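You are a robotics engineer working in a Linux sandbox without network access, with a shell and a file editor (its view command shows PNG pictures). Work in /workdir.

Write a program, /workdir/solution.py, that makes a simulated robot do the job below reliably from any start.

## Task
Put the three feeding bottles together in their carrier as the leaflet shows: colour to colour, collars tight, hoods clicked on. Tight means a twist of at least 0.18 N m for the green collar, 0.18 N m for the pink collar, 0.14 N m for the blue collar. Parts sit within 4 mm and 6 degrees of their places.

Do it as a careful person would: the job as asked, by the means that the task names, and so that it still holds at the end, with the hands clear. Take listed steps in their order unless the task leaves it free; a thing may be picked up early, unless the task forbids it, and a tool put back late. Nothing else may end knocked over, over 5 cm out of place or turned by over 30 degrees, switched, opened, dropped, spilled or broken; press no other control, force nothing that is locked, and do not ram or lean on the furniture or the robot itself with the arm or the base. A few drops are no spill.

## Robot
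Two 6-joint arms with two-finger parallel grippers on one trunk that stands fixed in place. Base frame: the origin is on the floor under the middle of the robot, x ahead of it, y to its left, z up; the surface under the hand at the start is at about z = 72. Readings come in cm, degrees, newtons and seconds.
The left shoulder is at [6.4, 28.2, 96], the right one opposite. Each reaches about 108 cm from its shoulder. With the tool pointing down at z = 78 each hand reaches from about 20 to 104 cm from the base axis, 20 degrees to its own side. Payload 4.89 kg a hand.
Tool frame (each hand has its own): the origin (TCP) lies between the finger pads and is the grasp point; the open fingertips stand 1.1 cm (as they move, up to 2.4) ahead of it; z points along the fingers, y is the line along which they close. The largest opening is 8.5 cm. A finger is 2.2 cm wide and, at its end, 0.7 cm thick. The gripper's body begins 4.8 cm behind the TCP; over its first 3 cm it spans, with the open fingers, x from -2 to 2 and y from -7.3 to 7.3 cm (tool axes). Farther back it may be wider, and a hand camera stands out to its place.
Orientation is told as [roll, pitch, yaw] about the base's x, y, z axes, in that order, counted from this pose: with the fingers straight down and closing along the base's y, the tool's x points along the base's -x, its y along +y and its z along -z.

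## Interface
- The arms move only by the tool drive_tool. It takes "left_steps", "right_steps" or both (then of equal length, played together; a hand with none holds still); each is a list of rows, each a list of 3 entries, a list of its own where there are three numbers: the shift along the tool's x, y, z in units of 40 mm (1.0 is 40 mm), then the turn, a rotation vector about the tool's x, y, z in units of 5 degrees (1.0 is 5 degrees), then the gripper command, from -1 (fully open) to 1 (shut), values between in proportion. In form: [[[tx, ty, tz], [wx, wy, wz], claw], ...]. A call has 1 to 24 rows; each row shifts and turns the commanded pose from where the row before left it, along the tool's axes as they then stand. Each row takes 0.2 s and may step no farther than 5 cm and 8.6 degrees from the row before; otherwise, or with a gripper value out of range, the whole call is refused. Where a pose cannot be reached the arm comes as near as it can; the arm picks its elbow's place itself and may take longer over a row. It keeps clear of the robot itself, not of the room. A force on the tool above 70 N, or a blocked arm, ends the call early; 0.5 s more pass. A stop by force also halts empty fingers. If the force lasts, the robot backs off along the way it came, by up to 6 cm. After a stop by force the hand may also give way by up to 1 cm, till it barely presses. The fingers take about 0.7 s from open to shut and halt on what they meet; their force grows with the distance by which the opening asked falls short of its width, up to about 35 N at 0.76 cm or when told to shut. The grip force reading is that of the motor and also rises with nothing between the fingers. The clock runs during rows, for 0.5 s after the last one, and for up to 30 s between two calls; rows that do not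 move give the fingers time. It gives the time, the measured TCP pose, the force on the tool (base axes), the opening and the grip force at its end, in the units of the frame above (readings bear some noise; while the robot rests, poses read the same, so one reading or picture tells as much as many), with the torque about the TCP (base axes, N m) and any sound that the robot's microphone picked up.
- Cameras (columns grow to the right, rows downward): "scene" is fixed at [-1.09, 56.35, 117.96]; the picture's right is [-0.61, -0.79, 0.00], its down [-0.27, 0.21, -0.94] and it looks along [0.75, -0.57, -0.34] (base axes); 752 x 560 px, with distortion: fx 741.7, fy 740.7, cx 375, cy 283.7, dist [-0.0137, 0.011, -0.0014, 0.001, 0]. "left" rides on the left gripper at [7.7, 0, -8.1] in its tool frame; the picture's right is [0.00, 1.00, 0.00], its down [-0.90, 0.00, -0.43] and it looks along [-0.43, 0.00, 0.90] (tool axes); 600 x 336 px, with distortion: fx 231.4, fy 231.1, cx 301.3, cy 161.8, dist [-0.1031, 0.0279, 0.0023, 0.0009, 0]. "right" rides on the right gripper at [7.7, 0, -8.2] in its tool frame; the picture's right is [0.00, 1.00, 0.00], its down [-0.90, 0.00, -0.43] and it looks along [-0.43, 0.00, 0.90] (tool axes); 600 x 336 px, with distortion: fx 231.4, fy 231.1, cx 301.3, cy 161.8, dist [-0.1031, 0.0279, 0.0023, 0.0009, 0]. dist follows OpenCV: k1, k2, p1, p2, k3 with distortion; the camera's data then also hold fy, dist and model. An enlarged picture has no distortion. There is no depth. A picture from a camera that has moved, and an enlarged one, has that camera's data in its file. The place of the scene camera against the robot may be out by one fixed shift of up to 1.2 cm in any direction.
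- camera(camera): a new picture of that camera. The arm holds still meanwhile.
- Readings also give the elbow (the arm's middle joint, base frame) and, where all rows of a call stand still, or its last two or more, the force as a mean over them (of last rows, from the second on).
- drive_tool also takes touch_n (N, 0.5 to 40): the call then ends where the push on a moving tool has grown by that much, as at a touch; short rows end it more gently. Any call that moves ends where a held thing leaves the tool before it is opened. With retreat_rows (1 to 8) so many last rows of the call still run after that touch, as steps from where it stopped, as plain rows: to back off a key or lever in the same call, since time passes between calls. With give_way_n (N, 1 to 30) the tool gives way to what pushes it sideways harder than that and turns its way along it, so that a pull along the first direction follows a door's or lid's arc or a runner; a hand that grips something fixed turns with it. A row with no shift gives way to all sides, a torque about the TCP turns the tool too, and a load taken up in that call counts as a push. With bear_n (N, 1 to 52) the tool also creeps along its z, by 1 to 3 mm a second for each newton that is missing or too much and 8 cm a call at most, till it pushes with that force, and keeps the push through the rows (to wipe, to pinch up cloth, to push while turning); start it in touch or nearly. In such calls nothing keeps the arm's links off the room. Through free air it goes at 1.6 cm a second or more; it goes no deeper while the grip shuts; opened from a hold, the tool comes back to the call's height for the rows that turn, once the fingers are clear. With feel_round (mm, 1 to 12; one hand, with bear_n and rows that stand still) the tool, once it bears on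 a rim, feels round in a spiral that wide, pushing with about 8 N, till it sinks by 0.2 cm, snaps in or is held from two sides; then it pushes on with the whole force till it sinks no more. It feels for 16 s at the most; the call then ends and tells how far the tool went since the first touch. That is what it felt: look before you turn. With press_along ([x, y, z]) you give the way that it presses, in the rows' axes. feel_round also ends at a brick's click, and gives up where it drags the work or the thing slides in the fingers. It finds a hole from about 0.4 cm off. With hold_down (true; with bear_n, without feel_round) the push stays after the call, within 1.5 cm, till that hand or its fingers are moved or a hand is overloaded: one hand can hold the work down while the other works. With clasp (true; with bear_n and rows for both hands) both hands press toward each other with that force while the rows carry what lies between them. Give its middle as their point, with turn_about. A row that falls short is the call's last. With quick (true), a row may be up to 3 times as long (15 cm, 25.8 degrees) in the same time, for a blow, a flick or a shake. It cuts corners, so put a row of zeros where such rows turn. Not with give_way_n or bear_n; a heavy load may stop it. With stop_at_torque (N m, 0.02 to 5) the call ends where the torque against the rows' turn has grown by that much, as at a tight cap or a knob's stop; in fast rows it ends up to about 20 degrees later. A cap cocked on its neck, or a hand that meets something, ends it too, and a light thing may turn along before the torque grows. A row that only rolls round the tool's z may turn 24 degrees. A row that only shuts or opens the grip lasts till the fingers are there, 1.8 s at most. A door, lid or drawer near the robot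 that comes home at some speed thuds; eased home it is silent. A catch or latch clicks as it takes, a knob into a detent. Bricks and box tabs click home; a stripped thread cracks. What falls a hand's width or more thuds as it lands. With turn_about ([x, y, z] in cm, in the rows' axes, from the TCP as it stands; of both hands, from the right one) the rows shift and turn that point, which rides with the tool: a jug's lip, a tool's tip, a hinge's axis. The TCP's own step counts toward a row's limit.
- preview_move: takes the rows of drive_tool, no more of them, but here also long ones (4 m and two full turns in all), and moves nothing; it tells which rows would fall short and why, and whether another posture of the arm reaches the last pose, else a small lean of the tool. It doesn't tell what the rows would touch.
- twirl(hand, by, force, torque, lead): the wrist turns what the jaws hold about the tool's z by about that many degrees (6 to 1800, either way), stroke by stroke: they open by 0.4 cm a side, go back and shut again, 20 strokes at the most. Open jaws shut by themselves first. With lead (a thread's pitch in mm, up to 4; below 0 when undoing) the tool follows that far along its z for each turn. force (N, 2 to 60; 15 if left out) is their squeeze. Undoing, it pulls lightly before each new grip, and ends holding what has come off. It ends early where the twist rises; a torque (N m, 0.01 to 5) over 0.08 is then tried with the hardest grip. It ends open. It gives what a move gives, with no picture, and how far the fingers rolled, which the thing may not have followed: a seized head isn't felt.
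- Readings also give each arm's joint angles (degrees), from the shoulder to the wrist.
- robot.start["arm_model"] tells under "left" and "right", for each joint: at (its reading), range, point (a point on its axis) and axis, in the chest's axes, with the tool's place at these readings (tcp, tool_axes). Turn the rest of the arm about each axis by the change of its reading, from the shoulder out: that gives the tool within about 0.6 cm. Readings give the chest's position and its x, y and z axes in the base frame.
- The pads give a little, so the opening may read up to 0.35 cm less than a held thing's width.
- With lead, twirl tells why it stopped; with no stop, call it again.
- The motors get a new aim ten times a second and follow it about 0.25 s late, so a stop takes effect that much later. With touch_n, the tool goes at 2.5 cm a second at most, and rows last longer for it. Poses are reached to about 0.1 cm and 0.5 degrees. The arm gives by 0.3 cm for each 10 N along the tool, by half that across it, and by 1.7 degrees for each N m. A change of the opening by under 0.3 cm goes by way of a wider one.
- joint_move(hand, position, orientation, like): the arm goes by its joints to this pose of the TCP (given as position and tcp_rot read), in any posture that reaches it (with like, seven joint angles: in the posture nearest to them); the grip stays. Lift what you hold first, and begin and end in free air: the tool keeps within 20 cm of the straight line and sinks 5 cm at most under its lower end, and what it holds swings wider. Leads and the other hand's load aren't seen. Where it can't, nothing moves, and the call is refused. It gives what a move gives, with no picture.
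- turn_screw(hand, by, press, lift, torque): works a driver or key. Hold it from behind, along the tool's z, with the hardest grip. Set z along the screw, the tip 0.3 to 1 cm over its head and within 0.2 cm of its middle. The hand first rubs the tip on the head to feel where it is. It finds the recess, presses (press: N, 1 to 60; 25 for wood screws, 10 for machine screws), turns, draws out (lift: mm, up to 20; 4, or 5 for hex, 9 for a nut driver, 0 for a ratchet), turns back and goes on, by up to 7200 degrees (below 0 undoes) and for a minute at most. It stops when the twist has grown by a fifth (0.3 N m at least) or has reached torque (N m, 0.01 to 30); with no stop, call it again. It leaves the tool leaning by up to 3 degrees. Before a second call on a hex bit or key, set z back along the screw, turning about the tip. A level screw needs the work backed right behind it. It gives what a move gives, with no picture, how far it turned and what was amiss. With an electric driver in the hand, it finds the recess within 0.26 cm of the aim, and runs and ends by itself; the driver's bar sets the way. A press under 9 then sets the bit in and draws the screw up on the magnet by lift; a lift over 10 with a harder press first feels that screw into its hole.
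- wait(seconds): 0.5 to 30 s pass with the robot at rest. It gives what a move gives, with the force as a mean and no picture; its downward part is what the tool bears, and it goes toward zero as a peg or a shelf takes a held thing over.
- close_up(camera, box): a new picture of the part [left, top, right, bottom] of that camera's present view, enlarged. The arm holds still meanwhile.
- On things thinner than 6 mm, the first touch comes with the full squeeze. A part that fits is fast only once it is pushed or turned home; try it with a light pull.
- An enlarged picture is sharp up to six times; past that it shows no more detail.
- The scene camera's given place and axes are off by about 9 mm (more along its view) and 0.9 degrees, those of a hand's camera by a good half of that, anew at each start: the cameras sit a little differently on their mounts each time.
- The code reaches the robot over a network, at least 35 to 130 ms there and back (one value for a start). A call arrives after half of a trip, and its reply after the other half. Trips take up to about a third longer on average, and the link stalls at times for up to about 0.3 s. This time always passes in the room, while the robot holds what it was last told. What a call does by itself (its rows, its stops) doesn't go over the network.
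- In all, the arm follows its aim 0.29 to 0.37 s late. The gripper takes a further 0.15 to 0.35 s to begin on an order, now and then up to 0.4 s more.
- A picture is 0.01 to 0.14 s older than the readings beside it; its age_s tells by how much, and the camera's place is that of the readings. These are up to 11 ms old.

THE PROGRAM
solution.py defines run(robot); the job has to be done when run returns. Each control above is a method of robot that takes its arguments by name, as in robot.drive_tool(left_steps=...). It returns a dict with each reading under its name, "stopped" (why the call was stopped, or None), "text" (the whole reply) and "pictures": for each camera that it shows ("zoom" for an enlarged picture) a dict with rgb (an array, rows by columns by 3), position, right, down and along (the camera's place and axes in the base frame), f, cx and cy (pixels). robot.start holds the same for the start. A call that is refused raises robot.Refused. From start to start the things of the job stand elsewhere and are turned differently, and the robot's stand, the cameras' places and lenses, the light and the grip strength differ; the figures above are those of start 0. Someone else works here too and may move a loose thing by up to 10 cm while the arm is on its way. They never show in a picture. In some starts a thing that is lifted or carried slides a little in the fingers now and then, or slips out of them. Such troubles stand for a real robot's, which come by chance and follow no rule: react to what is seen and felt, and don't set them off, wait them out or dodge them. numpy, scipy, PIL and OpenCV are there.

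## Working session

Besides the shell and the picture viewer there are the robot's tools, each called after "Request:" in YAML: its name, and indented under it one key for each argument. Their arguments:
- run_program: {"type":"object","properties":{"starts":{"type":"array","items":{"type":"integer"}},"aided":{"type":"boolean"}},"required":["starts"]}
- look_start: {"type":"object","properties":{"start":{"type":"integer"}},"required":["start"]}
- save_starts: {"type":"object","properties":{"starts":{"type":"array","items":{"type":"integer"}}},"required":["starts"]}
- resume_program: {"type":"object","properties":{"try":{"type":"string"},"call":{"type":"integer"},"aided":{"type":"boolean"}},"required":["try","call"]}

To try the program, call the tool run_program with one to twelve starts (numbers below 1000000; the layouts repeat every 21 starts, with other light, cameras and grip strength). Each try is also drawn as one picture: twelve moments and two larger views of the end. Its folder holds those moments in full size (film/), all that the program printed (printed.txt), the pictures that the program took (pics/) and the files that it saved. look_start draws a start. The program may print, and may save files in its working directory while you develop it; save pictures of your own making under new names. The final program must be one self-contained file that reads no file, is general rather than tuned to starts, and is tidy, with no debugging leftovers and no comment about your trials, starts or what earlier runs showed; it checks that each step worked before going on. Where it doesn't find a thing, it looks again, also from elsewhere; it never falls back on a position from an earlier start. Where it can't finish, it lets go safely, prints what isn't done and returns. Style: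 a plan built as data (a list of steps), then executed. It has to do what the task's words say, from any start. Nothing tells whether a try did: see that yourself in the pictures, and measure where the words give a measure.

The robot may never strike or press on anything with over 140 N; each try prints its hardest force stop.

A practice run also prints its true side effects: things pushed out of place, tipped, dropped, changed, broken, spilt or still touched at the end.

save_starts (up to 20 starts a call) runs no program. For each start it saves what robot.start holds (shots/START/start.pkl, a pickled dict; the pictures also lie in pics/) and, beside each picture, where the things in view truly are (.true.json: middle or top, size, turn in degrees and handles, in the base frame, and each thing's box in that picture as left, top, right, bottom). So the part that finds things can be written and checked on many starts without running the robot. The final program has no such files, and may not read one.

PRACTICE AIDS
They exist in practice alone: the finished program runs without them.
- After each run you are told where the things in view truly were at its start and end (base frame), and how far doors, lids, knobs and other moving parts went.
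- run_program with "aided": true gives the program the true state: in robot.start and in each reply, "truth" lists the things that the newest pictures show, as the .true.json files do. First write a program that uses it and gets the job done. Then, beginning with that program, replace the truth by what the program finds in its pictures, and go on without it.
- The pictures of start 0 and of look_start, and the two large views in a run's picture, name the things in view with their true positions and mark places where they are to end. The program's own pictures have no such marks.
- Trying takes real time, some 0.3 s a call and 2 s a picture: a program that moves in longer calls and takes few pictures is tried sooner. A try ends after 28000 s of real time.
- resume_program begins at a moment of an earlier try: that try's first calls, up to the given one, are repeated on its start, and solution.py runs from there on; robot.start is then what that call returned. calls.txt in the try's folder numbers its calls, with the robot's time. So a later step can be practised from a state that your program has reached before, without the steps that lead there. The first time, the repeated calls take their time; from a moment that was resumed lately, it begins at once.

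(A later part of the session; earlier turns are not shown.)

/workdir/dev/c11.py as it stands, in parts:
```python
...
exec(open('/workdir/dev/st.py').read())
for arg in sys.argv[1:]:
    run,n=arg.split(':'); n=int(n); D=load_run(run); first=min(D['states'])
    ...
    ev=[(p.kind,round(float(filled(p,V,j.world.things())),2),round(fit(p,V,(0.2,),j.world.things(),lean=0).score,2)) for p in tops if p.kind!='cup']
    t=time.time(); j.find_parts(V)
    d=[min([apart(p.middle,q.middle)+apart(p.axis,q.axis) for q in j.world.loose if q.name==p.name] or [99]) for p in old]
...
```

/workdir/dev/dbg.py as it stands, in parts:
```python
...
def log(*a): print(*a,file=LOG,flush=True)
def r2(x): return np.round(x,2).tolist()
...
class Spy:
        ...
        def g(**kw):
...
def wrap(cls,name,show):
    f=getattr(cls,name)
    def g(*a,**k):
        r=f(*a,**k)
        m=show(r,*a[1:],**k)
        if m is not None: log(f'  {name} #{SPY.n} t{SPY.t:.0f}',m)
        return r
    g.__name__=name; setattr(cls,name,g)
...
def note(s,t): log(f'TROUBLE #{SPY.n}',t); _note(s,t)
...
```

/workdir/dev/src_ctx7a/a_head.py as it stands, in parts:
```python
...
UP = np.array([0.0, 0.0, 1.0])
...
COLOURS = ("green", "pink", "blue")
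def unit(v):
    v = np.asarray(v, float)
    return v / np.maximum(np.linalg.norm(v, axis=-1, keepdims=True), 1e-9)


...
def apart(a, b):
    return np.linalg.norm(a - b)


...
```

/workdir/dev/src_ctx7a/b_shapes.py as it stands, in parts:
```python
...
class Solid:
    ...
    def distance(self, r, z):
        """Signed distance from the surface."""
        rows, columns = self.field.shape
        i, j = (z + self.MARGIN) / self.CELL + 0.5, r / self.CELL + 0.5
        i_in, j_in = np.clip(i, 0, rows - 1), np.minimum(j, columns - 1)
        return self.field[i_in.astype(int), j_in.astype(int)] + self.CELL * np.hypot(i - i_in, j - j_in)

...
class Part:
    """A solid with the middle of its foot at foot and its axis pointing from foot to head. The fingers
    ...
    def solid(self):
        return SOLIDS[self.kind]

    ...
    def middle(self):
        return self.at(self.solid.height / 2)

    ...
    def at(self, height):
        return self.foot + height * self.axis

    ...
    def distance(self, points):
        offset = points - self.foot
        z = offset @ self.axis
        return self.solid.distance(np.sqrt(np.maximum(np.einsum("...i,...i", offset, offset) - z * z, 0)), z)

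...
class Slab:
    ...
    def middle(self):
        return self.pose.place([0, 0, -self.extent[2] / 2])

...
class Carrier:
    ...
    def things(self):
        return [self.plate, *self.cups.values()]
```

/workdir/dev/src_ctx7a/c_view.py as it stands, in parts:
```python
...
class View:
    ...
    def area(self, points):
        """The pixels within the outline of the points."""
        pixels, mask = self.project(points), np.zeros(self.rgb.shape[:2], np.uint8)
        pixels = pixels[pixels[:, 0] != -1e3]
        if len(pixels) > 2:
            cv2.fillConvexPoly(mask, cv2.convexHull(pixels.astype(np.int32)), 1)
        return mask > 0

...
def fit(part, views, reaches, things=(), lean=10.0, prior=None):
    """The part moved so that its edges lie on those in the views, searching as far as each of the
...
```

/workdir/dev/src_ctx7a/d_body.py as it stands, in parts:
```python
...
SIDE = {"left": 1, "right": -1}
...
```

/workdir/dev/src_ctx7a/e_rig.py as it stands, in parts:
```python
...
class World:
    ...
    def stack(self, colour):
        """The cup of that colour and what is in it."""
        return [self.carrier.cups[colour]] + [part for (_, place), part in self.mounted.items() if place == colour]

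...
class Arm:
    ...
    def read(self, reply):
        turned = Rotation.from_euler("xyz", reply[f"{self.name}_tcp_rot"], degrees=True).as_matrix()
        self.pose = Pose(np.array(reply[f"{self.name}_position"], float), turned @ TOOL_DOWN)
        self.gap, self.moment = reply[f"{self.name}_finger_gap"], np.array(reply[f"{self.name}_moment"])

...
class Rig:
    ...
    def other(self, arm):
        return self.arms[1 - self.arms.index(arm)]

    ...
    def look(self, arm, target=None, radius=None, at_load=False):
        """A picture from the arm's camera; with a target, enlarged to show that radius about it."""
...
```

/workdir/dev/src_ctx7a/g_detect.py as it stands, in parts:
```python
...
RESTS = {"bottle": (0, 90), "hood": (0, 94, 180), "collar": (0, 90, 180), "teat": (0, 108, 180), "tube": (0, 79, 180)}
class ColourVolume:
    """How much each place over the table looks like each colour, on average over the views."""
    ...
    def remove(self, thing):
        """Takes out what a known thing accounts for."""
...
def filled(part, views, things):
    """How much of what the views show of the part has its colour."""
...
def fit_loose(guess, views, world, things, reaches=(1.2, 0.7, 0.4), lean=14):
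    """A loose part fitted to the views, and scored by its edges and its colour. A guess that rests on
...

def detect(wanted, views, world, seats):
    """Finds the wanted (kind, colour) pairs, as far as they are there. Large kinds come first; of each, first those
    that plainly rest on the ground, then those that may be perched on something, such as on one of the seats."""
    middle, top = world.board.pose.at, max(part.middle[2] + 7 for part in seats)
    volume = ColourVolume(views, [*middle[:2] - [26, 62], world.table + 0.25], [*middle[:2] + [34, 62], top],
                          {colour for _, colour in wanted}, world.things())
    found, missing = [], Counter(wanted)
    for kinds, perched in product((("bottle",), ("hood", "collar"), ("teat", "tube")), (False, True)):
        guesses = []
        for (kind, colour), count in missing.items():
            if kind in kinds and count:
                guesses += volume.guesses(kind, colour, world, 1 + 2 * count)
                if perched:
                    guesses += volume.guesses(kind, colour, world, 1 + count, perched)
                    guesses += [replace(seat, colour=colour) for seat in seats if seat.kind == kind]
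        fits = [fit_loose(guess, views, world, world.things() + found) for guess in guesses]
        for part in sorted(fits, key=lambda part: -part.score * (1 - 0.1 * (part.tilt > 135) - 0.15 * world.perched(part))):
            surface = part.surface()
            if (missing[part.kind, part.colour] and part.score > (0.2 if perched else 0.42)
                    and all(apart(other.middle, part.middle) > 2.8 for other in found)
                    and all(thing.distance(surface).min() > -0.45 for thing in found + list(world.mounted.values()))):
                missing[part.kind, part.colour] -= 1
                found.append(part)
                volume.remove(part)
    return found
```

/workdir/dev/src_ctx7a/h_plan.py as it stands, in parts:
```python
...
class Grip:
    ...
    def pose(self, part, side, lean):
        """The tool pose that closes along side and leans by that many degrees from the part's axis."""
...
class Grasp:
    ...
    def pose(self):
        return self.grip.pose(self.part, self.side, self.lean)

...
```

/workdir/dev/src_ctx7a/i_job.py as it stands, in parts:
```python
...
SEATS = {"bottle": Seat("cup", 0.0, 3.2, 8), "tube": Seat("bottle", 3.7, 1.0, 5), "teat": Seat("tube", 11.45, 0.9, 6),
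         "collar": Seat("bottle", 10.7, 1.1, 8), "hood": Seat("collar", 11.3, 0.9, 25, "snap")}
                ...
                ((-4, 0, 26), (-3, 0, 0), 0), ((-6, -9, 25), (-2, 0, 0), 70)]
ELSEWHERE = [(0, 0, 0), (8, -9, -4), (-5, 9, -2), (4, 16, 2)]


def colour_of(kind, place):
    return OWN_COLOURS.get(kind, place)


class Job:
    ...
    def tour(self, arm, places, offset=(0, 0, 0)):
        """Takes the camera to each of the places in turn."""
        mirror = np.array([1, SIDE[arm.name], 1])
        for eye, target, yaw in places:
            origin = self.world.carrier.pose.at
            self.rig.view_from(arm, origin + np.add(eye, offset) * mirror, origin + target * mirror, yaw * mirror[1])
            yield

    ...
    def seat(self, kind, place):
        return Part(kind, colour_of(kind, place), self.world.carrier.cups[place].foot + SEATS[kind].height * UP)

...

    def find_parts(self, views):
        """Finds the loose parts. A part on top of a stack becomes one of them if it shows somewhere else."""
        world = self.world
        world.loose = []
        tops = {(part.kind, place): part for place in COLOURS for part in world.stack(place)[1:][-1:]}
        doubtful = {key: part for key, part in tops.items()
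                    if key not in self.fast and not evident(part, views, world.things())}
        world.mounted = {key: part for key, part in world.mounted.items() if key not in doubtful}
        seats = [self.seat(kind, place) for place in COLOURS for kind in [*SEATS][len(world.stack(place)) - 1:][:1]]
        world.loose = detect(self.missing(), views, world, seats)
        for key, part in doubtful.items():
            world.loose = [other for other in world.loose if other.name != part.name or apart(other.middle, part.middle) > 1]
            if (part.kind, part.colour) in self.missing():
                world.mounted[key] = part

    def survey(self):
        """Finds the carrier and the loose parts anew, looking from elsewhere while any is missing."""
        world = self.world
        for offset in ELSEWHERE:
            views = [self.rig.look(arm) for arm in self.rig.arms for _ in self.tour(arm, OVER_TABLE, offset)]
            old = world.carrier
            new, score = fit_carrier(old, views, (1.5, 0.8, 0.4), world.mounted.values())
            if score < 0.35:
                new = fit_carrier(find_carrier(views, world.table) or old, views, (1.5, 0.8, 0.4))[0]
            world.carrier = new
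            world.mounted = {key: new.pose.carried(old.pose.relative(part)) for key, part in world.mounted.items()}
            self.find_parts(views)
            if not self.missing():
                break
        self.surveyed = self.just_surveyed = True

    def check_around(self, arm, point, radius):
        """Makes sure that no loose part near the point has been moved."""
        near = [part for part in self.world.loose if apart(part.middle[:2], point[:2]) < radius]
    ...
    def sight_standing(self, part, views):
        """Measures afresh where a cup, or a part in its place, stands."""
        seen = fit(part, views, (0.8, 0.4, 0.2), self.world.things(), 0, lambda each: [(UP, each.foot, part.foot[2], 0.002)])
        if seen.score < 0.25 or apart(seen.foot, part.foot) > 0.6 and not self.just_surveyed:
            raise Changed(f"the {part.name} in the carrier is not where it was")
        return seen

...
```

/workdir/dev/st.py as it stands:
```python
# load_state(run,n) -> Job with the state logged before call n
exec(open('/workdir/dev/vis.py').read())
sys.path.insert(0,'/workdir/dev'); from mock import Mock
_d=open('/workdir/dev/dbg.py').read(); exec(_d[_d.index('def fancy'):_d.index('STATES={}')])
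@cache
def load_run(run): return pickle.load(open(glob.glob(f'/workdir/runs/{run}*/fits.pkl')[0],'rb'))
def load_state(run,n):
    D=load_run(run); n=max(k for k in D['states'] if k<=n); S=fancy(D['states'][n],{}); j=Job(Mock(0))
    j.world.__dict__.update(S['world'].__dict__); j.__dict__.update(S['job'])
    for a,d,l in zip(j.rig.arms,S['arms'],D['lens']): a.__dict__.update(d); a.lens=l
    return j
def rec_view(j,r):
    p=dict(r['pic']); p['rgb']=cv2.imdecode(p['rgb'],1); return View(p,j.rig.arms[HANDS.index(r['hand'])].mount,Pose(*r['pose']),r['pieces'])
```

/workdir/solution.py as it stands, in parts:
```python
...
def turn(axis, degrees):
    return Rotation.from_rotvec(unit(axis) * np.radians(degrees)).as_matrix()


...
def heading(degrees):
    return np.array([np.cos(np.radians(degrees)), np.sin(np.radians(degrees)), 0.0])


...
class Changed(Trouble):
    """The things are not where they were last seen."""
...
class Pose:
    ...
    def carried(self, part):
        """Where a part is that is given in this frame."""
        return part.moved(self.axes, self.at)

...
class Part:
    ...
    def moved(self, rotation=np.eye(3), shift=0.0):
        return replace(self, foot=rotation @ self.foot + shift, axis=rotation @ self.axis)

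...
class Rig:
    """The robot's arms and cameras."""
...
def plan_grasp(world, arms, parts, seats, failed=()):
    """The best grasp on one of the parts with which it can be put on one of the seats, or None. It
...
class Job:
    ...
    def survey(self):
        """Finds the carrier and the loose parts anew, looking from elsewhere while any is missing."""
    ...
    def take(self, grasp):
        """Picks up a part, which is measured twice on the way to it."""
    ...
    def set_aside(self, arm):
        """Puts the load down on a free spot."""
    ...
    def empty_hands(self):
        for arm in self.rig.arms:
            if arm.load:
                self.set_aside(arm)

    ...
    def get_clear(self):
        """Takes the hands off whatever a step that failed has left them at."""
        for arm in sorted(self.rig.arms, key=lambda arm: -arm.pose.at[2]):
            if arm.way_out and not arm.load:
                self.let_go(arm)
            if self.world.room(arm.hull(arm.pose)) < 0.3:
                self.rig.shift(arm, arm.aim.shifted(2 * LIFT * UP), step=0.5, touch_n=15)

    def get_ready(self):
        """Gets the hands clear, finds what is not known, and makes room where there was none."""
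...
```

```bash
cd /workdir; python3 - <<'EOF'
def sub(p,a,b):
    s=open(p).read(); assert s.count(a)==1,(p,a); open(p,'w').write(s.replace(a,b))
s=open('src/g_detect.py').read(); i=s.index('def detect(')
open('src/g_detect.py','w').write(s[:i]+'''def detect(wanted, views, world, seats, area, least):
    """Finds the wanted (kind, colour) pairs, as far as they are in the area, whose corners are given from the
    board's middle. Large kinds come first; of each, first those that rest on the ground, then those that may be
    perched on something, such as on one of the seats. Faint matches, down to the least score, come last."""
    corners, top = world.board.pose.at[:2] + area, max([part.middle[2] + 7 for part in seats], default=world.table + 12)
    volume = ColourVolume(views, [*corners.min(axis=0), world.table + 0.25], [*corners.max(axis=0), top],
                          {colour for _, colour in wanted}, world.things())
    found, missing, faint = [], Counter(wanted), []

    def merit(part):
        return part.score * (1 - 0.1 * (part.tilt > 135) - 0.15 * world.perched(part))

    def accept(part):
        surface = part.surface()
        if (missing[part.kind, part.colour] and all(apart(other.middle, part.middle) > 2.8 for other in found)
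                and all(thing.distance(surface).min() > -0.45 for thing in found + list(world.mounted.values()))):
            missing[part.kind, part.colour] -= 1
            found.append(part)
            volume.remove(part)

    for kinds, perched in product((("bottle",), ("hood", "collar"), ("teat", "tube")), (False, True)):
        guesses = []
        for (kind, colour), count in missing.items():
            if kind in kinds and count:
                guesses += volume.guesses(kind, colour, world, 1 + 2 * count)
                if perched:
                    guesses += volume.guesses(kind, colour, world, 1 + count, perched)
                    guesses += [replace(seat, colour=colour) for seat in seats if seat.kind == kind]
        fits = [fit_loose(guess, views, world, world.things() + found) for guess in guesses]
        for part in sorted(fits, key=merit, reverse=True):
            if merit(part) > 0.41:
                accept(part)
            elif perched and part.score > least:
                faint.append(part)
    for part in faint:
        accept(part)
    return found


''')
p='src/i_job.py'
sub(p,'''ELSEWHERE = [''','''OVER_BACK = [((2, 54, 35), (32, 46, 0), 0), ((14, 46, 35), (38, 42, 0), 0), ((6, 30, 37), (34, 38, 0), 0)]
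ELSEWHERE = [''')
sub(p,'''(4, 16, 2)]
''','''(4, 16, 2)]
# Where parts are looked for, from the board's middle: round the board, and at the back of the table on the left.
AROUND, BACK = np.array([(-26, -66), (34, 66)]), np.array([(14, 0), (60, 66)])
''')
sub(p,"detect(self.missing(), views, world, seats)","detect(self.missing(), views, world, seats, AROUND, 0.2)")
sub(p,'''        """Finds the carrier and the loose parts anew, looking from elsewhere while any is missing."""
''','''        """Finds the carrier and the loose parts anew, looking farther back and from elsewhere while any is missing."""
''')
sub(p,'''            self.find_parts(views)
            if not self.missing():
''','''            self.find_parts(views)
            for arm in self.rig.arms:
                if self.missing():
                    views = [self.rig.look(arm) for _ in self.tour(arm, OVER_BACK, offset)]
                    world.loose += detect(self.missing(), views, world, [], BACK * [1, SIDE[arm.name]], 0.3)
            if not self.missing():
''')
sub(p,'''        """Measures afresh where a cup, or a part in its place, stands."""
        seen = fit(part, views, (0.8, 0.4, 0.2), self.world.things(), 0, lambda each: [(UP, each.foot, part.foot[2], 0.002)])
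''','''        """Measures afresh where a cup, or a part in its place, stands. One level view does not tell how far off it is."""
        sight = unit(part.middle - views[0].eye)
        kept = [UP, sight] if len(views) == 1 and abs(sight[2]) < 0.5 else [UP]
        seen = fit(part, views, (0.8, 0.4, 0.2), self.world.things(), 0,
                   lambda each: [(direction, each.foot, direction @ part.foot, 0.002) for direction in kept])
''')
EOF
awk 'length>126{print FILENAME": "FNR": "length}' src/*.py; for r in 023_start10 023_start13 023_start17 024_start22 024_start30 024_start39 025_start27 025_start33; do grep -h ">survey" runs/$r/log.txt | sed "s/.*#/$r:/" ; done; grep -l ">survey" runs/02[3-5]*/log.txt
```

```text
023_start10:146
023_start13:302
023_start17:278
024_start30:147
024_start39:115
025_start27:143
025_start33:178
025_start33:777
runs/023_start10/log.txt
runs/023_start12/log.txt
runs/023_start13/log.txt
runs/023_start15/log.txt
runs/023_start17/log.txt
runs/023_start6/log.txt
runs/024_start23/log.txt
runs/024_start26/log.txt
runs/024_start30/log.txt
runs/024_start36/log.txt
runs/024_start39/log.txt
runs/025_start27/log.txt
runs/025_start31/log.txt
runs/025_start33/log.txt
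runs/025_start38/log.txt
```

```bash
cd /workdir; sed -i 's/^for arg in sys.argv\[1:\]:/for arg in sys.argv[1:]:\n    load_run.cache_clear()/' dev/c11.py; L=$(for d in runs/02[3-5]_*; do r=$(basename $d); [ -f $d/fits.pkl ] && { echo $r:0; grep -h ">survey" $d/log.txt | sed "s/.*#/$r:/" | head -2; }; done); echo $L | wc -w; echo $L | tr ' ' '\n' | OMP_NUM_THREADS=1 timeout 570 xargs -P2 -n6 python3 dev/c11.py > /tmp/o1.txt 2>&1; sed -E 's/\[\(.*\)\]//' /tmp/o1.txt | cut -c1-170
```

```text
43
023_start13:302 8 found 9 of 9 mounted 6 6 maxd 0.12 minsc 0.52 missing []  9s
023_start10:0 8 found 15 of 15 mounted 0 0 maxd 0.21 minsc 0.41 missing [] [] 16s
023_start15:0 8 found 15 of 15 mounted 0 0 maxd 0.14 minsc 0.44 missing [] [] 15s
023_start10:146 8 found 14 of 14 mounted 1 1 maxd 0.39 minsc 0.41 missing []  13s
023_start15:276 8 found 10 of 10 mounted 5 5 maxd 0.22 minsc 0.51 missing []  10s
023_start12:0 8 found 15 of 15 mounted 0 0 maxd 0.08 minsc 0.45 missing [] [] 13s
023_start15:426 8 found 7 of 7 mounted 8 8 maxd 0.16 minsc 0.52 missing []  7s
023_start12:186 8 found 13 of 13 mounted 2 2 maxd 0.11 minsc 0.49 missing []  11s
023_start12:510 8 found 5 of 5 mounted 10 10 maxd 0.05 minsc 0.63 missing []  5s
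023_start17:0 8 found 15 of 15 mounted 0 0 maxd 0.08 minsc 0.37 missing [] [] 24s
023_start13:0 8 found 15 of 15 mounted 0 0 maxd 0.07 minsc 0.43 missing [] [] 15s
023_start17:278 8 found 10 of 10 mounted 5 5 maxd 0.08 minsc 0.49 missing []  11s
024_start23:0 8 found 15 of 15 mounted 0 0 maxd 0.14 minsc 0.49 missing [] [] 14s
023_start18:0 8 found 14 of 15 mounted 0 0 maxd 24.42 minsc 0.36 missing  [] 21s
024_start23:169 8 found 13 of 13 mounted 2 2 maxd 0.11 minsc 0.47 missing []  12s
  old amber teat [57.583 41.958 73.91 ] 0 0.44 new 
023_start19:0 8 found 15 of 15 mounted 0 0 maxd 0.06 minsc 0.43 missing [] [] 15s
024_start25:0 8 found 15 of 15 mounted 0 0 maxd 0.12 minsc 0.43 missing [] [] 14s
023_start6:0 8 found 15 of 15 mounted 0 0 maxd 0.07 minsc 0.32 missing [] [] 21s
024_start26:0 8 found 15 of 15 mounted 0 0 maxd 0.23 minsc 0.4 missing [] [] 18s
024_start26:346 8 found 8 of 8 mounted 7 7 maxd 0.24 minsc 0.54 missing []  9s
023_start6:152 8 found 14 of 14 mounted 1 1 maxd 0.11 minsc 0.31 missing []  19s
024_start30:0 8 found 15 of 15 mounted 0 0 maxd 0.96 minsc 0.34 missing [] [] 15s
024_start30:147 8 found 14 of 14 mounted 1 1 maxd 0.24 minsc 0.4 missing []  15s
024_start21:0 8 found 14 of 15 mounted 0 0 maxd 14.52 minsc 0.37 missing  [] 25s
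  old amber teat [54.811 17.52  74.975] 0 0.56 new 
024_start22:0 8 found 15 of 15 mounted 0 0 maxd 0.08 minsc 0.41 missing [] [] 11s
024_start36:0 8 found 15 of 15 mounted 0 0 maxd 0.2 minsc 0.43 missing [] [] 14s
024_start36:265 8 found 10 of 10 mounted 5 5 maxd 0.19 minsc 0.49 missing []  10s
025_start24:0 8 found 15 of 15 mounted 0 0 maxd 0.09 minsc 0.44 missing [] [] 14s
024_start37:0 8 found 15 of 15 mounted 0 0 maxd 0.23 minsc 0.47 missing [] [] 13s
024_start39:0 8 found 15 of 15 mounted 0 0 maxd 0.11 minsc 0.39 missing [] [] 15s
025_start27:0 8 found 15 of 15 mounted 0 0 maxd 0.18 minsc 0.25 missing [] [] 27s
024_start39:115 8 found 15 of 15 mounted 0 0 maxd 0.48 minsc 0.41 missing [] [] 16s
025_start27:143 8 found 14 of 14 mounted 1 1 maxd 0.13 minsc 0.25 missing []  24s
025_start32:0 8 found 15 of 15 mounted 0 0 maxd 0.13 minsc 0.44 missing [] [] 15s
025_start29:0 8 found 15 of 15 mounted 0 0 maxd 0.09 minsc 0.43 missing [] [] 12s
025_start33:0 8 found 15 of 15 mounted 0 0 maxd 0.08 minsc 0.44 missing [] [] 14s
025_start31:0 8 found 15 of 15 mounted 0 0 maxd 0.16 minsc 0.46 missing [] [] 13s
025_start33:178 8 found 13 of 13 mounted 2 2 maxd 0.11 minsc 0.42 missing []  11s
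025_start33:777 8 found 3 of 3 mounted 12 12 maxd 0.05 minsc 0.62 missing []  4s
025_start31:142 8 found 14 of 14 mounted 1 1 maxd 0.4 minsc 0.46 missing []  12s
025_start38:0 8 found 15 of 15 mounted 0 0 maxd 0.13 minsc 0.42 missing [] [] 13s
025_start38:456 8 found 5 of 5 mounted 10 10 maxd 0.09 minsc 0.58 missing []  5s
025_start49:0 8 found 15 of 15 mounted 0 0 maxd 0.29 minsc 0.46 missing [] [] 15s
```

```bash
cd /workdir; grep -E "old amber" /tmp/o1.txt | cut -c1-400; cat > /tmp/a.py <<'EOF'
exec(open('/workdir/dev/st.py').read())
for run in sys.argv[1:]:
    D=load_run(run); first=min(D['states']); j=load_state(run,first); j.fast=set(); old=list(j.world.loose)
    R=[r for r in D['all'] if 0<r['n']<=first and not r['zoom']]
    V=[rec_view(j,r) for r in R[-16:]]; V=[v for v in V if v.eye[2]>j.world.table+32]
    print(run,first,len(R),[(p.name,p.middle.round(1),round(p.score,2)) for p in old if p.kind in('teat','bottle')])
    _fl=fit_loose
    def fit_loose(g,*a,**k):
        r=_fl(g,*a,**k)
        if g.kind=='teat' and r.score>.15 : print('   ',g.middle.round(1),round(g.tilt),'->',r.middle.round(1),round(r.tilt),round(r.score,2))
        return r
    j.find_parts(V); fit_loose=_fl
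    print([(p.name,p.middle.round(1),round(p.tilt),round(p.score,2)) for p in j.world.loose if p.kind in('teat','bottle')])
EOF
python3 /tmp/a.py 024_start21 2>&1 | cut -c1-600 | head -50
```

```text
  old amber teat [57.583 41.958 73.91 ] 0 0.44 new [(array([42.5, 23.5, 74.5]), 34, np.float32(0.58)), (array([ 42.1, -22.9,  74.5]), 23, np.float32(0.53))]
  old amber teat [54.811 17.52  74.975] 0 0.56 new [(array([66.6, 25.9, 74.9]), 0, np.float32(0.57)), (array([ 50.3, -23.7,  73.8]), 0, np.float32(0.54))]
024_start21 91 17 [('green bottle', array([82.5, 20. , 78.6]), np.float32(0.62)), ('pink bottle', array([55.8,  9.8, 78.6]), np.float32(0.44)), ('blue bottle', array([54.2,  2.5, 78.6]), np.float32(0.43)), ('amber teat', array([66.6, 25.9, 75. ]), np.float32(0.64)), ('amber teat', array([ 50.3, -23.7,  73.9]), np.float32(0.6)), ('amber teat', array([54.8, 17.5, 75. ]), np.float32(0.56))]
    [ 50.5 -23.5  74. ] 0 -> [ 50.3 -23.7  73.8] 0 0.54
    [ 51.5 -23.5  73.1] 108 -> [ 51.2 -23.4  72.7] 118 0.32
    [ 50.5 -24.5  73.1] 108 -> [ 49.8 -24.9  73.3] 107 0.3
    [ 50.  -23.   73.2] 108 -> [ 50.  -22.5  73.1] 112 0.29
    [66.5 26.  75. ] 0 -> [66.6 25.9 74.9] 0 0.57
    [67.5 25.5 74.2] 108 -> [67.4 25.4 73.5] 122 0.3
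    [65.5 26.  74.2] 108 -> [65.5 26.6 73.6] 121 0.32
    [67.5 26.  74.2] 108 -> [67.2 26.8 73.5] 124 0.36
    [55.  17.5 75. ] 0 -> [54.8 17.6 75. ] 2 0.19
    [ 51.5 -20.5  73.2] 108 -> [ 51.7 -22.6  73.4] 101 0.27
    [55.  17.5 75. ] 0 -> [54.8 17.6 75. ] 2 0.19
    [ 51. -21.  74.] 0 -> [ 50.6 -23.   74.3] 14 0.39
    [ 51.  -22.   75.7] 0 -> [ 50.3 -23.7  73.7] 2 0.42
    [ 52.  -22.   74.2] 120 -> [ 51.4 -23.4  73.2] 107 0.23
    [ 50.5 -22.   75.2] 60 -> [ 50.7 -22.9  74.4] 62 0.16
    [55.  17.5 75.2] 0 -> [54.8 17.6 75. ] 2 0.19
    [55.5 17.5 75.7] 60 -> [55.1 17.  75.4] 16 0.15
[('green bottle', array([82.5, 20. , 78.6]), 1, np.float32(0.56)), ('amber teat', array([66.6, 25.9, 74.9]), 0, np.float32(0.57)), ('amber teat', array([ 50.3, -23.7,  73.8]), 0, np.float32(0.54)), ('pink bottle', array([55.8,  9.8, 78.6]), 1, np.float32(0.4)), ('blue bottle', array([54.2,  2.5, 78.6]), 1, np.float32(0.4))]
```

```bash
cd /workdir; python3 - <<'EOF'
s=open('dev/src_ctx7a/g_detect.py').read()
def sub(a,b):
    global s; assert s.count(a)==1,a; s=s.replace(a,b)
sub('''def detect(wanted, views, world, seats):
    """Finds the wanted (kind, colour) pairs, as far as they are there. Large kinds come first; of each, first those
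    that plainly rest on the ground, then those that may be perched on something, such as on one of the seats."""
    middle, top = world.board.pose.at, max(part.middle[2] + 7 for part in seats)
    volume = ColourVolume(views, [*middle[:2] - [26, 62], world.table + 0.25], [*middle[:2] + [34, 62], top],
''','''def detect(wanted, views, world, seats, area, least):
    """Finds the wanted (kind, colour) pairs that are in the area, whose corners are given from the board's middle.
    Large kinds come first; of each, first those that plainly rest on the ground, then, down to the least score,
    those that may be perched on something, such as on one of the seats."""
    corners, top = world.board.pose.at[:2] + area, max([part.middle[2] + 7 for part in seats], default=world.table + 12)
    volume = ColourVolume(views, [*corners.min(axis=0), world.table + 0.25], [*corners.max(axis=0), top],
''')
sub("(0.2 if perched else 0.42)","(least if perched else 0.42)")
open('src/g_detect.py','w').write(s)
EOF
cat > dev/c13.py <<'EOF'
# phantoms: ask for one more part of each name than is there; print edge score and colour fill of real and phantom finds
exec(open('/workdir/dev/st.py').read())
for arg in sys.argv[1:]:
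    load_run.cache_clear(); run,n=arg.split(':'); n=int(n); D=load_run(run); first=min(D['states'])
    nxt=first if n==0 else min(k for k in D['states'] if k>n); j=load_state(run,nxt); w=j.world; old=list(w.loose)
    R=[r for r in D['all'] if n<r['n']<=nxt and not r['zoom']]
    V=[rec_view(j,r) for r in R[:8]] if n else [v for v in (rec_view(j,r) for r in R[-16:]) if v.eye[2]>w.table+32]
    print(arg,'REAL',' '.join(f'{p.kind[:2]}{p.score:.2f}/{filled(p,V,w.things()):.2f}' for p in old if filled(p,V,w.things())<.7 or p.score<.4))
    out=[]
    for kinds in(('bottle',),('hood','collar'),('teat','tube')):
        w.loose=[p for p in old if p.kind in kinds or kinds!=('bottle',) and (p.kind=='bottle' or kinds[0]=='teat')]
        want=list({(k,colour_of(k,c)) for k in kinds for c in COLOURS})
        for p in detect(want,V,w,[j.seat('bottle','pink')][:0],AROUND,.15):
            out.append(f'{p.colour[0]}.{p.kind[:2]}{p.score:.2f}/{filled(p,V,w.things()):.2f}')
    print(arg,'PHANTOM',' '.join(out),flush=True)
EOF
echo 023_start10:0 023_start13:302 023_start17:0 023_start18:0 023_start6:0 023_start6:152 024_start21:0 024_start30:0 024_start39:0 025_start27:0 025_start27:143 025_start33:178 025_start38:456 024_start26:346 | tr ' ' '\n' | OMP_NUM_THREADS=1 timeout 575 xargs -P2 -n7 python3 dev/c13.py 2>&1 | sort | cut -c1-220
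```

```text
023_start10:0 PHANTOM g.bo0.37/0.77 p.bo0.19/0.60 b.bo0.16/0.44 p.ho0.71/0.96 g.ho0.56/0.86 b.co0.52/1.00 g.co0.65/0.95 b.ho0.61/0.81 a.te0.35/0.66
023_start10:0 REAL te0.49/0.60 te0.46/0.56
023_start13:302 PHANTOM b.bo0.28/0.61 g.bo0.20/0.56 p.bo0.20/0.58 g.ho0.71/0.94 p.ho0.70/0.94 b.co0.56/0.88 p.co0.42/0.85 g.co0.66/0.93 b.ho0.36/0.58 a.te0.35/0.56 w.tu0.21/0.78
023_start13:302 REAL 
023_start17:0 PHANTOM p.bo0.25/0.61 g.bo0.16/0.56 p.ho0.61/0.93 b.co0.60/0.94 g.co0.46/0.71 p.co0.45/0.89 g.ho0.46/0.89 b.ho0.19/0.40 a.te0.46/0.76
023_start17:0 REAL 
023_start18:0 PHANTOM g.bo0.38/0.79 p.bo0.17/0.46 b.bo0.16/0.48 p.ho0.64/0.93 g.ho0.59/0.92 b.co0.57/0.97 p.co0.63/0.94 b.ho0.29/0.51 g.co0.34/0.85 a.te0.38/0.76 w.tu0.29/0.69
023_start18:0 REAL 
023_start6:0 PHANTOM b.bo0.16/0.44 p.bo0.16/0.56 g.co0.64/1.00 p.ho0.62/0.93 b.ho0.46/0.88 b.co0.67/0.94 p.co0.38/0.87 g.ho0.28/0.52 a.te0.39/0.71 w.tu0.16/0.67
023_start6:0 REAL bo0.35/0.77
023_start6:152 PHANTOM p.bo0.43/0.90 b.bo0.16/0.43 p.ho0.61/0.94 g.ho0.51/0.82 b.ho0.46/0.87 b.co0.69/0.94 p.co0.66/0.93 g.co0.65/0.94 w.tu0.42/0.81 a.te0.41/0.72
023_start6:152 REAL bo0.35/0.77
024_start21:0 PHANTOM p.bo0.23/0.52 b.bo0.16/0.57 p.ho0.70/0.96 b.ho0.53/0.83 b.co0.58/0.73 g.co0.47/0.93 p.co0.64/0.94 g.ho0.56/0.96 a.te0.39/0.68 w.tu0.24/0.89
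024_start21:0 REAL tu0.40/0.66
024_start26:346 PHANTOM b.bo0.21/0.55 p.bo0.18/0.53 p.ho0.69/0.99 g.ho0.66/0.91 b.co0.69/0.94 b.ho0.55/0.67 g.co0.52/0.82 p.co0.52/0.81 a.te0.51/0.84 w.tu0.21/0.54
024_start26:346 REAL 
024_start30:0 PHANTOM g.bo0.22/0.64 b.bo0.20/0.51 p.bo0.16/0.47 g.ho0.72/0.95 p.ho0.64/0.93 b.ho0.50/0.65 p.co0.46/0.92 b.co0.46/0.87 g.co0.29/0.75 w.tu0.47/0.81 a.te0.38/0.50
024_start30:0 REAL 
024_start39:0 PHANTOM g.bo0.41/0.83 b.bo0.21/0.58 p.bo0.17/0.61 b.co0.67/1.00 p.ho0.63/0.89 g.ho0.60/0.90 p.co0.50/0.93 g.co0.31/0.73 b.ho0.40/0.99 a.te0.49/0.82 w.tu0.22/0.80
024_start39:0 REAL 
025_start27:0 PHANTOM b.bo0.16/0.44 g.bo0.16/0.56 p.ho0.59/0.93 g.co0.56/0.99 b.co0.46/0.85 p.co0.46/0.90 b.ho0.41/0.74 g.ho0.29/0.53 a.te0.41/0.74
025_start27:0 REAL bo0.29/0.71
025_start27:143 PHANTOM p.bo0.34/0.81 b.bo0.16/0.43 g.bo0.16/0.56 g.co0.55/1.00 p.co0.52/0.92 b.co0.64/0.95 p.ho0.59/0.93 b.ho0.42/0.76 g.ho0.29/0.53 a.te0.42/0.76 w.tu0.17/0.62
025_start27:143 REAL bo0.30/0.71
025_start33:178 PHANTOM b.bo0.21/0.56 g.bo0.17/0.53 p.bo0.16/0.60 g.ho0.66/0.97 b.ho0.65/0.83 p.ho0.58/0.83 b.co0.50/0.91 g.co0.45/0.86 p.co0.62/0.92 a.te0.54/0.82 w.tu0.29/0.60
025_start33:178 REAL 
025_start38:456 PHANTOM b.bo0.18/0.51 b.co0.65/0.94 g.co0.65/1.00 p.ho0.62/0.91 p.co0.61/0.92 b.ho0.23/0.43 w.tu0.15/0.68
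025_start38:456 REAL 
```

```bash
cd /workdir; python3 - <<'EOF'
def sub(p,a,b):
    s=open(p).read(); assert s.count(a)==1,(p,a); open(p,'w').write(s.replace(a,b))
p='src/g_detect.py'
sub(p,'''            surface = part.surface()
''','''            surface, known = part.surface(), world.loose + found
''')
sub(p,"> 2.8 for other in found)","> 2.8 for other in known)")
sub(p,"for thing in found + list(world.mounted.values()))):","for thing in known + list(world.mounted.values()))):")
EOF
echo 023_start10:0 023_start13:302 023_start17:0 023_start18:0 023_start6:0 023_start6:152 024_start21:0 024_start30:0 024_start39:0 025_start27:0 025_start27:143 025_start33:178 025_start38:456 024_start26:346 | tr ' ' '\n' | OMP_NUM_THREADS=1 timeout 575 xargs -P2 -n7 python3 dev/c13.py 2>&1 | sort | grep PHANTOM | cut -c1-220
```

```text
023_start10:0 PHANTOM p.bo0.19/0.60 b.bo0.16/0.44
023_start13:302 PHANTOM b.bo0.28/0.61 g.bo0.20/0.56 p.bo0.20/0.58 w.tu0.21/0.78
023_start17:0 PHANTOM g.bo0.16/0.54 p.ho0.17/0.62
023_start18:0 PHANTOM p.bo0.17/0.46 b.bo0.16/0.48 w.tu0.19/0.67
023_start6:0 PHANTOM b.bo0.16/0.44 p.ho0.15/0.52 w.tu0.16/0.67
023_start6:152 PHANTOM b.bo0.16/0.44 w.tu0.23/0.60
024_start21:0 PHANTOM p.bo0.22/0.52 b.bo0.17/0.57 w.tu0.24/0.89
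024_start26:346 PHANTOM b.bo0.23/0.57 p.bo0.18/0.53 p.ho0.18/0.57 w.tu0.21/0.54
024_start30:0 PHANTOM g.bo0.22/0.64 b.bo0.20/0.51 p.bo0.16/0.47 w.tu0.16/0.69
024_start39:0 PHANTOM b.bo0.21/0.58 p.bo0.17/0.61 p.co0.20/0.64 w.tu0.22/0.80
025_start27:0 PHANTOM b.bo0.16/0.44 g.bo0.16/0.56
025_start27:143 PHANTOM b.bo0.16/0.43 g.bo0.16/0.56
025_start33:178 PHANTOM b.bo0.21/0.56 g.bo0.17/0.54 p.bo0.16/0.60 w.tu0.20/0.54
025_start38:456 PHANTOM b.bo0.20/0.54 w.tu0.15/0.68
```

```bash
cd /workdir; python3 - <<'EOF'
def sub(p,a,b):
    s=open(p).read(); assert s.count(a)==1,(p,a); open(p,'w').write(s.replace(a,b))
sub('src/g_detect.py',"max([part.middle[2] + 7 for part in seats], default=world.table + 12)","max(part.middle[2] + 7 for part in seats)")
sub('src/g_detect.py',"def detect(wanted, views, world, seats, area, least):","def detect(wanted, views, world, seats, area, least):")
p='src/i_job.py'
sub(p,'''        seats = [self.seat(kind, place) for place in COLOURS for kind in [*SEATS][len(world.stack(place)) - 1:][:1]]
        world.loose = detect(self.missing(), views, world, seats, AROUND, 0.2)
''','''        self.find_missing(views, AROUND)
''')
sub(p,'''    def find_parts(self, views):
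''','''    def find_missing(self, views, area, least=0.3):
        """Adds to the loose parts those of the missing ones that the views show in the area."""
        world = self.world
        seats = [self.seat(kind, place) for place in COLOURS for kind in [*SEATS][len(world.stack(place)) - 1:][:1]]
        if self.missing():
            world.loose += detect(self.missing(), views, world, seats, area, least)

    def find_parts(self, views):
''')
sub(p,'''        """Finds the carrier and the loose parts anew, looking farther back and from elsewhere while any is missing."""
        world = self.world
        for offset in ELSEWHERE:
''','''        """Finds the carrier and the loose parts anew. While any is missing, it looks at the back of the table,
        then takes a fainter match, and then looks from elsewhere."""
        world = self.world
        for offset, faint in zip(ELSEWHERE, (0.25, 0.25, 0.2, 0.2)):
''')
sub(p,'''                    views = [self.rig.look(arm) for _ in self.tour(arm, OVER_BACK, offset)]
                    world.loose += detect(self.missing(), views, world, [], BACK * [1, SIDE[arm.name]], 0.3)
''','''                    far_views = [self.rig.look(arm) for _ in self.tour(arm, OVER_BACK, offset)]
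                    self.find_missing(far_views, BACK * [1, SIDE[arm.name]])
            self.find_missing(views, AROUND, faint)
''')
EOF
diff -r dev/src_ctx7a src; awk 'length>126{print FILENAME": "FNR": "length}' src/*.py
sed -i "s/t=time.time(); j.find_parts(V)/t=time.time(); j.find_parts(V); m0=j.missing(); j.find_missing(V,AROUND,.25); ev=m0/" dev/c11.py
L=$(for d in runs/02[3-5]_*; do r=$(basename $d); [ -f $d/fits.pkl ] && { echo $r:0; grep -h ">survey" $d/log.txt | sed "s/.*#/$r:/" | head -2; }; done); echo $L | tr ' ' '\n' | OMP_NUM_THREADS=1 timeout 570 xargs -P2 -n6 python3 dev/c11.py > /tmp/o1.txt 2>&1; wc -l /tmp/o1.txt; grep -v "missing \[\] \[\]" /tmp/o1.txt | cut -c1-200; awk '{print $11}' /tmp/o1.txt | sort -n | tail -3
```

```text
diff -r dev/src_ctx7a/g_detect.py src/g_detect.py
109,113c109,114
< def detect(wanted, views, world, seats):
<     """Finds the wanted (kind, colour) pairs, as far as they are there. Large kinds come first; of each, first those
<     that plainly rest on the ground, then those that may be perched on something, such as on one of the seats."""
<     middle, top = world.board.pose.at, max(part.middle[2] + 7 for part in seats)
<     volume = ColourVolume(views, [*middle[:2] - [26, 62], world.table + 0.25], [*middle[:2] + [34, 62], top],
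---
> def detect(wanted, views, world, seats, area, least):
>     """Finds the wanted (kind, colour) pairs that are in the area, whose corners are given from the board's middle.
>     Large kinds come first; of each, first those that plainly rest on the ground, then, down to the least score,
>     those that may be perched on something, such as on one of the seats."""
>     corners, top = world.board.pose.at[:2] + area, max(part.middle[2] + 7 for part in seats)
>     volume = ColourVolume(views, [*corners.min(axis=0), world.table + 0.25], [*corners.max(axis=0), top],
126,129c127,130
<             surface = part.surface()
<             if (missing[part.kind, part.colour] and part.score > (0.2 if perched else 0.42)
<                     and all(apart(other.middle, part.middle) > 2.8 for other in found)
<                     and all(thing.distance(surface).min() > -0.45 for thing in found + list(world.mounted.values()))):
---
>             surface, known = part.surface(), world.loose + found
>             if (missing[part.kind, part.colour] and part.score > (least if perched else 0.42)
>                     and all(apart(other.middle, part.middle) > 2.8 for other in known)
>                     and all(thing.distance(surface).min() > -0.45 for thing in known + list(world.mounted.values()))):
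diff -r dev/src_ctx7a/i_job.py src/i_job.py
26a27
> OVER_BACK = [((2, 54, 35), (32, 46, 0), 0), ((14, 46, 35), (38, 42, 0), 0), ((6, 30, 37), (34, 38, 0), 0)]
27a29,30
> # Where parts are looked for, from the board's middle: round the board, and at the back of the table on the left.
> AROUND, BACK = np.array([(-26, -66), (34, 66)]), np.array([(14, 0), (60, 66)])
107a111,117
>     def find_missing(self, views, area, least=0.3):
>         """Adds to the loose parts those of the missing ones that the views show in the area."""
>         world = self.world
>         seats = [self.seat(kind, place) for place in COLOURS for kind in [*SEATS][len(world.stack(place)) - 1:][:1]]
>         if self.missing():
>             world.loose += detect(self.missing(), views, world, seats, area, least)
> 
116,117c126
<         seats = [self.seat(kind, place) for place in COLOURS for kind in [*SEATS][len(world.stack(place)) - 1:][:1]]
<         world.loose = detect(self.missing(), views, world, seats)
---
>         self.find_missing(views, AROUND)
124c133,134
<         """Finds the carrier and the loose parts anew, looking from elsewhere while any is missing."""
---
>         """Finds the carrier and the loose parts anew. While any is missing, it looks at the back of the table,
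>         then takes a fainter match, and then looks from elsewhere."""
126c136
<         for offset in ELSEWHERE:
---
>         for offset, faint in zip(ELSEWHERE, (0.25, 0.25, 0.2, 0.2)):
134a145,149
>             for arm in self.rig.arms:
>                 if self.missing():
>                     far_views = [self.rig.look(arm) for _ in self.tour(arm, OVER_BACK, offset)]
>                     self.find_missing(far_views, BACK * [1, SIDE[arm.name]])
>             self.find_missing(views, AROUND, faint)
158,159c173,177
<         """Measures afresh where a cup, or a part in its place, stands."""
<         seen = fit(part, views, (0.8, 0.4, 0.2), self.world.things(), 0, lambda each: [(UP, each.foot, part.foot[2], 0.002)])
---
>         """Measures afresh where a cup, or a part in its place, stands. One level view does not tell how far off it is."""
>         sight = unit(part.middle - views[0].eye)
>         kept = [UP, sight] if len(views) == 1 and abs(sight[2]) < 0.5 else [UP]
>         seen = fit(part, views, (0.8, 0.4, 0.2), self.world.things(), 0,
>                    lambda each: [(direction, each.foot, direction @ part.foot, 0.002) for direction in kept])
44 /tmp/o1.txt
025_start27:0 8 found 15 of 15 mounted 0 0 maxd 2.48 minsc 0.28 missing [] [('bottle', 'blue')] 37s
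  old blue bottle [48.196  1.679 78.645] 0 0.29 new [(array([48.1,  1.4, 78.2]), 173, np.float32(0.28))]
025_start27:143 8 found 14 of 14 mounted 1 1 maxd 0.13 minsc 0.25 missing [] [('bottle', 'blue')] 30s
0.96
1.4,
2.48
```

```bash
cd /workdir; python3 - <<'EOF'
def sub(p,a,b):
    s=open(p).read(); assert s.count(a)==1,(p,a); open(p,'w').write(s.replace(a,b))
p='src/g_detect.py'
sub(p,'''    found, missing = [], Counter(wanted)
''','''    found, missing = [], Counter(wanted)

    def merit(part):
        return part.score * (1 - 0.1 * (part.tilt > 135) - 0.15 * world.perched(part))

''')
sub(p,"sorted(fits, key=lambda part: -part.score * (1 - 0.1 * (part.tilt > 135) - 0.15 * world.perched(part)))","sorted(fits, key=merit, reverse=True)")
sub(p,"part.score > (least if perched else 0.42)","merit(part) > (least if perched else 0.42)")
sub('src/i_job.py',"(0.25, 0.25, 0.2, 0.2)","(0.23, 0.23, 0.18, 0.18)")
sub('src/i_job.py',"least=0.3","least=0.28")
EOF
cat > dev/c14.py <<'EOF'
# sight_loose: score of the flipped pose against the true one, first close view
exec(open('/workdir/dev/st.py').read())
for run in sys.argv[1:]:
    load_run.cache_clear(); D=load_run(run); seen=set()
    for f in D['fits']:
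        if f['who']!='fit_loose' or not f['views'][0]['zoom'] or f['n'] in seen: continue
        seen.add(f['n']); j=load_state(run,f['n']); V=[rec_view(j,r) for r in f['views']]; k,c,foot,ax,_,_=f['guess']; p=Part(k,c,foot,ax)
        th=[t for t in j.world.things() if not(isinstance(t,Part) and t.kind==k and apart(t.middle,p.middle)<2.5)]
        a=fit_loose(p,V,j.world,th,(1.0,.5,.25),6); b=fit_loose(replace(p,foot=p.at(p.solid.height),axis=-p.axis),V,j.world,th,(1.0,.5,.25),6)
        print(run,f['n'],k,len(V),round(p.tilt),f'{a.score:.2f} {b.score:.2f} {b.score/max(a.score,.01):.2f}')
EOF
ls runs/02[3-5]_*/fits.pkl | cut -d/ -f2 | OMP_NUM_THREADS=1 timeout 575 xargs -P2 -n7 python3 dev/c14.py > /tmp/o2.txt 2>&1; wc -l /tmp/o2.txt; python3 - <<'EOF'
import numpy as np,collections
d=collections.defaultdict(list)
for l in open('/tmp/o2.txt'):
    t=l.split()
    if len(t)==8 and float(t[5])>.2: d[t[2],t[3]].append(float(t[7]))
for k,v in sorted(d.items()): print(k,len(v),np.percentile(v,[0,25,50,75,95,100]).round(2))
EOF
```

```text
771 /tmp/o2.txt
('bottle', '1') 80 [0.49 0.64 0.68 0.71 0.9  1.17]
('bottle', '2') 82 [0.53 0.6  0.62 0.67 0.9  1.24]
('collar', '1') 75 [0.3  0.42 0.45 0.51 0.63 0.68]
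('collar', '2') 74 [0.37 0.47 0.53 0.56 0.61 0.71]
('hood', '1') 72 [0.15 0.27 0.31 0.42 0.54 1.  ]
('hood', '2') 72 [0.13 0.24 0.28 0.34 0.46 0.74]
('teat', '1') 76 [0.09 0.24 0.29 0.38 0.58 1.34]
('teat', '2') 73 [0.05 0.21 0.29 0.32 0.71 1.17]
('tube', '1') 78 [0.07 0.18 0.21 0.27 0.39 0.42]
('tube', '2') 71 [0.05 0.16 0.2  0.24 0.36 0.41]
```

```bash
cd /workdir; python3 - <<'EOF'
def sub(p,a,b):
    s=open(p).read(); assert s.count(a)==1,(p,a); open(p,'w').write(s.replace(a,b))
sub('src/g_detect.py',"        return part.score * (1 - 0.1 * (part.tilt > 135) - 0.15 * world.perched(part))\n",
"""        inverted = (part.tilt > 135) * (0.1 if 180 in RESTS[part.kind] else 0.3)
        return part.score * (1 - inverted - 0.15 * world.perched(part))
""")
EOF
cat > dev/far.py <<'EOF'


# ---- practice only: put parts at the back of the table, forget them, find and fetch them again
_free=free_spots; _execute=execute
def execute(job,plan,troubles):
    global free_spots
    job.get_ready(); w=job.world; b=w.board.pose.at; rng=np.random.default_rng(int(b[0]*1000)); moved=[]
    for kind,side,(x,y) in(('bottle',1,(94,34)),('tube',1,(90,52)),('teat',1,(99,44)),('collar',-1,(92,-38)),('hood',-1,(96,-50))):
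        def free_spots(world,part):
            for dx in(0,-4,-8):
                for d in rng.permutation(8)*45:
                    t=RESTS[kind][1] if kind in('bottle','tube') else 0; ax=turn(heading(d),t)@UP
                    s=Part(part.kind,part.colour,np.zeros(3),ax); yield s.moved(shift=np.array([x+dx,b[1]+y,w.table])-[*s.middle[:2],s.surface(.2)[:,2].min()])
                    if not t: break
        P=max((p for p in w.loose if p.kind==kind and p.middle[0]<85),key=lambda p:p.middle[1]*side)
        try:
            g=plan_grasp(w,job.rig.arms,[P],list(free_spots(w,P))[::3])
            if g: job.take(g); job.set_aside(g.arm); moved.append(w.loose[-1]); log('FAR',kind,r2(w.loose[-1].middle))
            else: log('FAR none',kind)
        except troubles as t: job.note(t); free_spots=_free; job.get_clear(); job.empty_hands()
    free_spots=_free; job.survey(); log('MISSING',job.missing(),[(p.name,r2(p.middle),round(p.tilt),round(float(p.score),2)) for p in w.loose if p.middle[0]>82])
    _execute(job,plan,troubles)
wrap(Job,'find_missing',lambda r,v,a,l=.28:f'{a[0]} {l} missing {JOB.missing()} far '+' '.join(f'{p.kind[:2]}{p.score:.2f}' for p in JOB.world.loose if p.middle[0]>84))
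EOF
cat > dev/drop.py <<'EOF'


# ---- practice only: lets a carried part go at random moments, to exercise the recovery
DROPS=3; _drive=Rig.drive; DR={'left':DROPS,'rng':None}
def drive(s,arm,aims,preview=False,**o):
    if DR['rng'] is None and s.world.board is not None: DR['rng']=np.random.default_rng(int(s.world.board.pose.at[0]*1e5+SEED)); DR['next']=DR['rng'].integers(1,RATE)
    if arm.load and DR['left'] and not o and all(isinstance(a,Pose) for a in aims):
        if DR['next']<len(aims):
            k=DR['next']; DR['next']=DR['rng'].integers(RATE//4,RATE); DR['left']-=1; load=arm.load; ask=arm.asked
            log(f'DROP #{SPY.n}',load.name,r2(aims[k].carried(load).middle),round(aims[k].carried(load).tilt),__import__('sys')._getframe(1).f_code.co_name)
            if k and _drive(s,arm,aims[:k],preview): return True
            arm.load=None; arm.asked=arm.gap+.9; _drive(s,arm,aims[k:k+5]); _drive(s,arm,[arm.aim,ask])
            raise Changed(f'the {load.name} has left the fingers')
        DR['next']-=len(aims)
    return _drive(s,arm,aims,preview,**o)
Rig.drive=drive; SEED=0; RATE=420
wrap(Job,'find_missing',lambda r,v,a,l=.28:f'{a[0]} {l} missing {JOB.missing()}' if JOB.missing() or a[0][0]>0 else None)
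EOF
timeout 300 python3 dev/sim.py 6 2>&1 | tail -3; dev/mk.sh dev/dbg.py dev/far.py
```

```text
The blue collar is tight at 0.37 N m.
All three bottles are put together.
== 6 seated 15 calls 427 t 960 hits {} cpu 55
2090 solution.py
```

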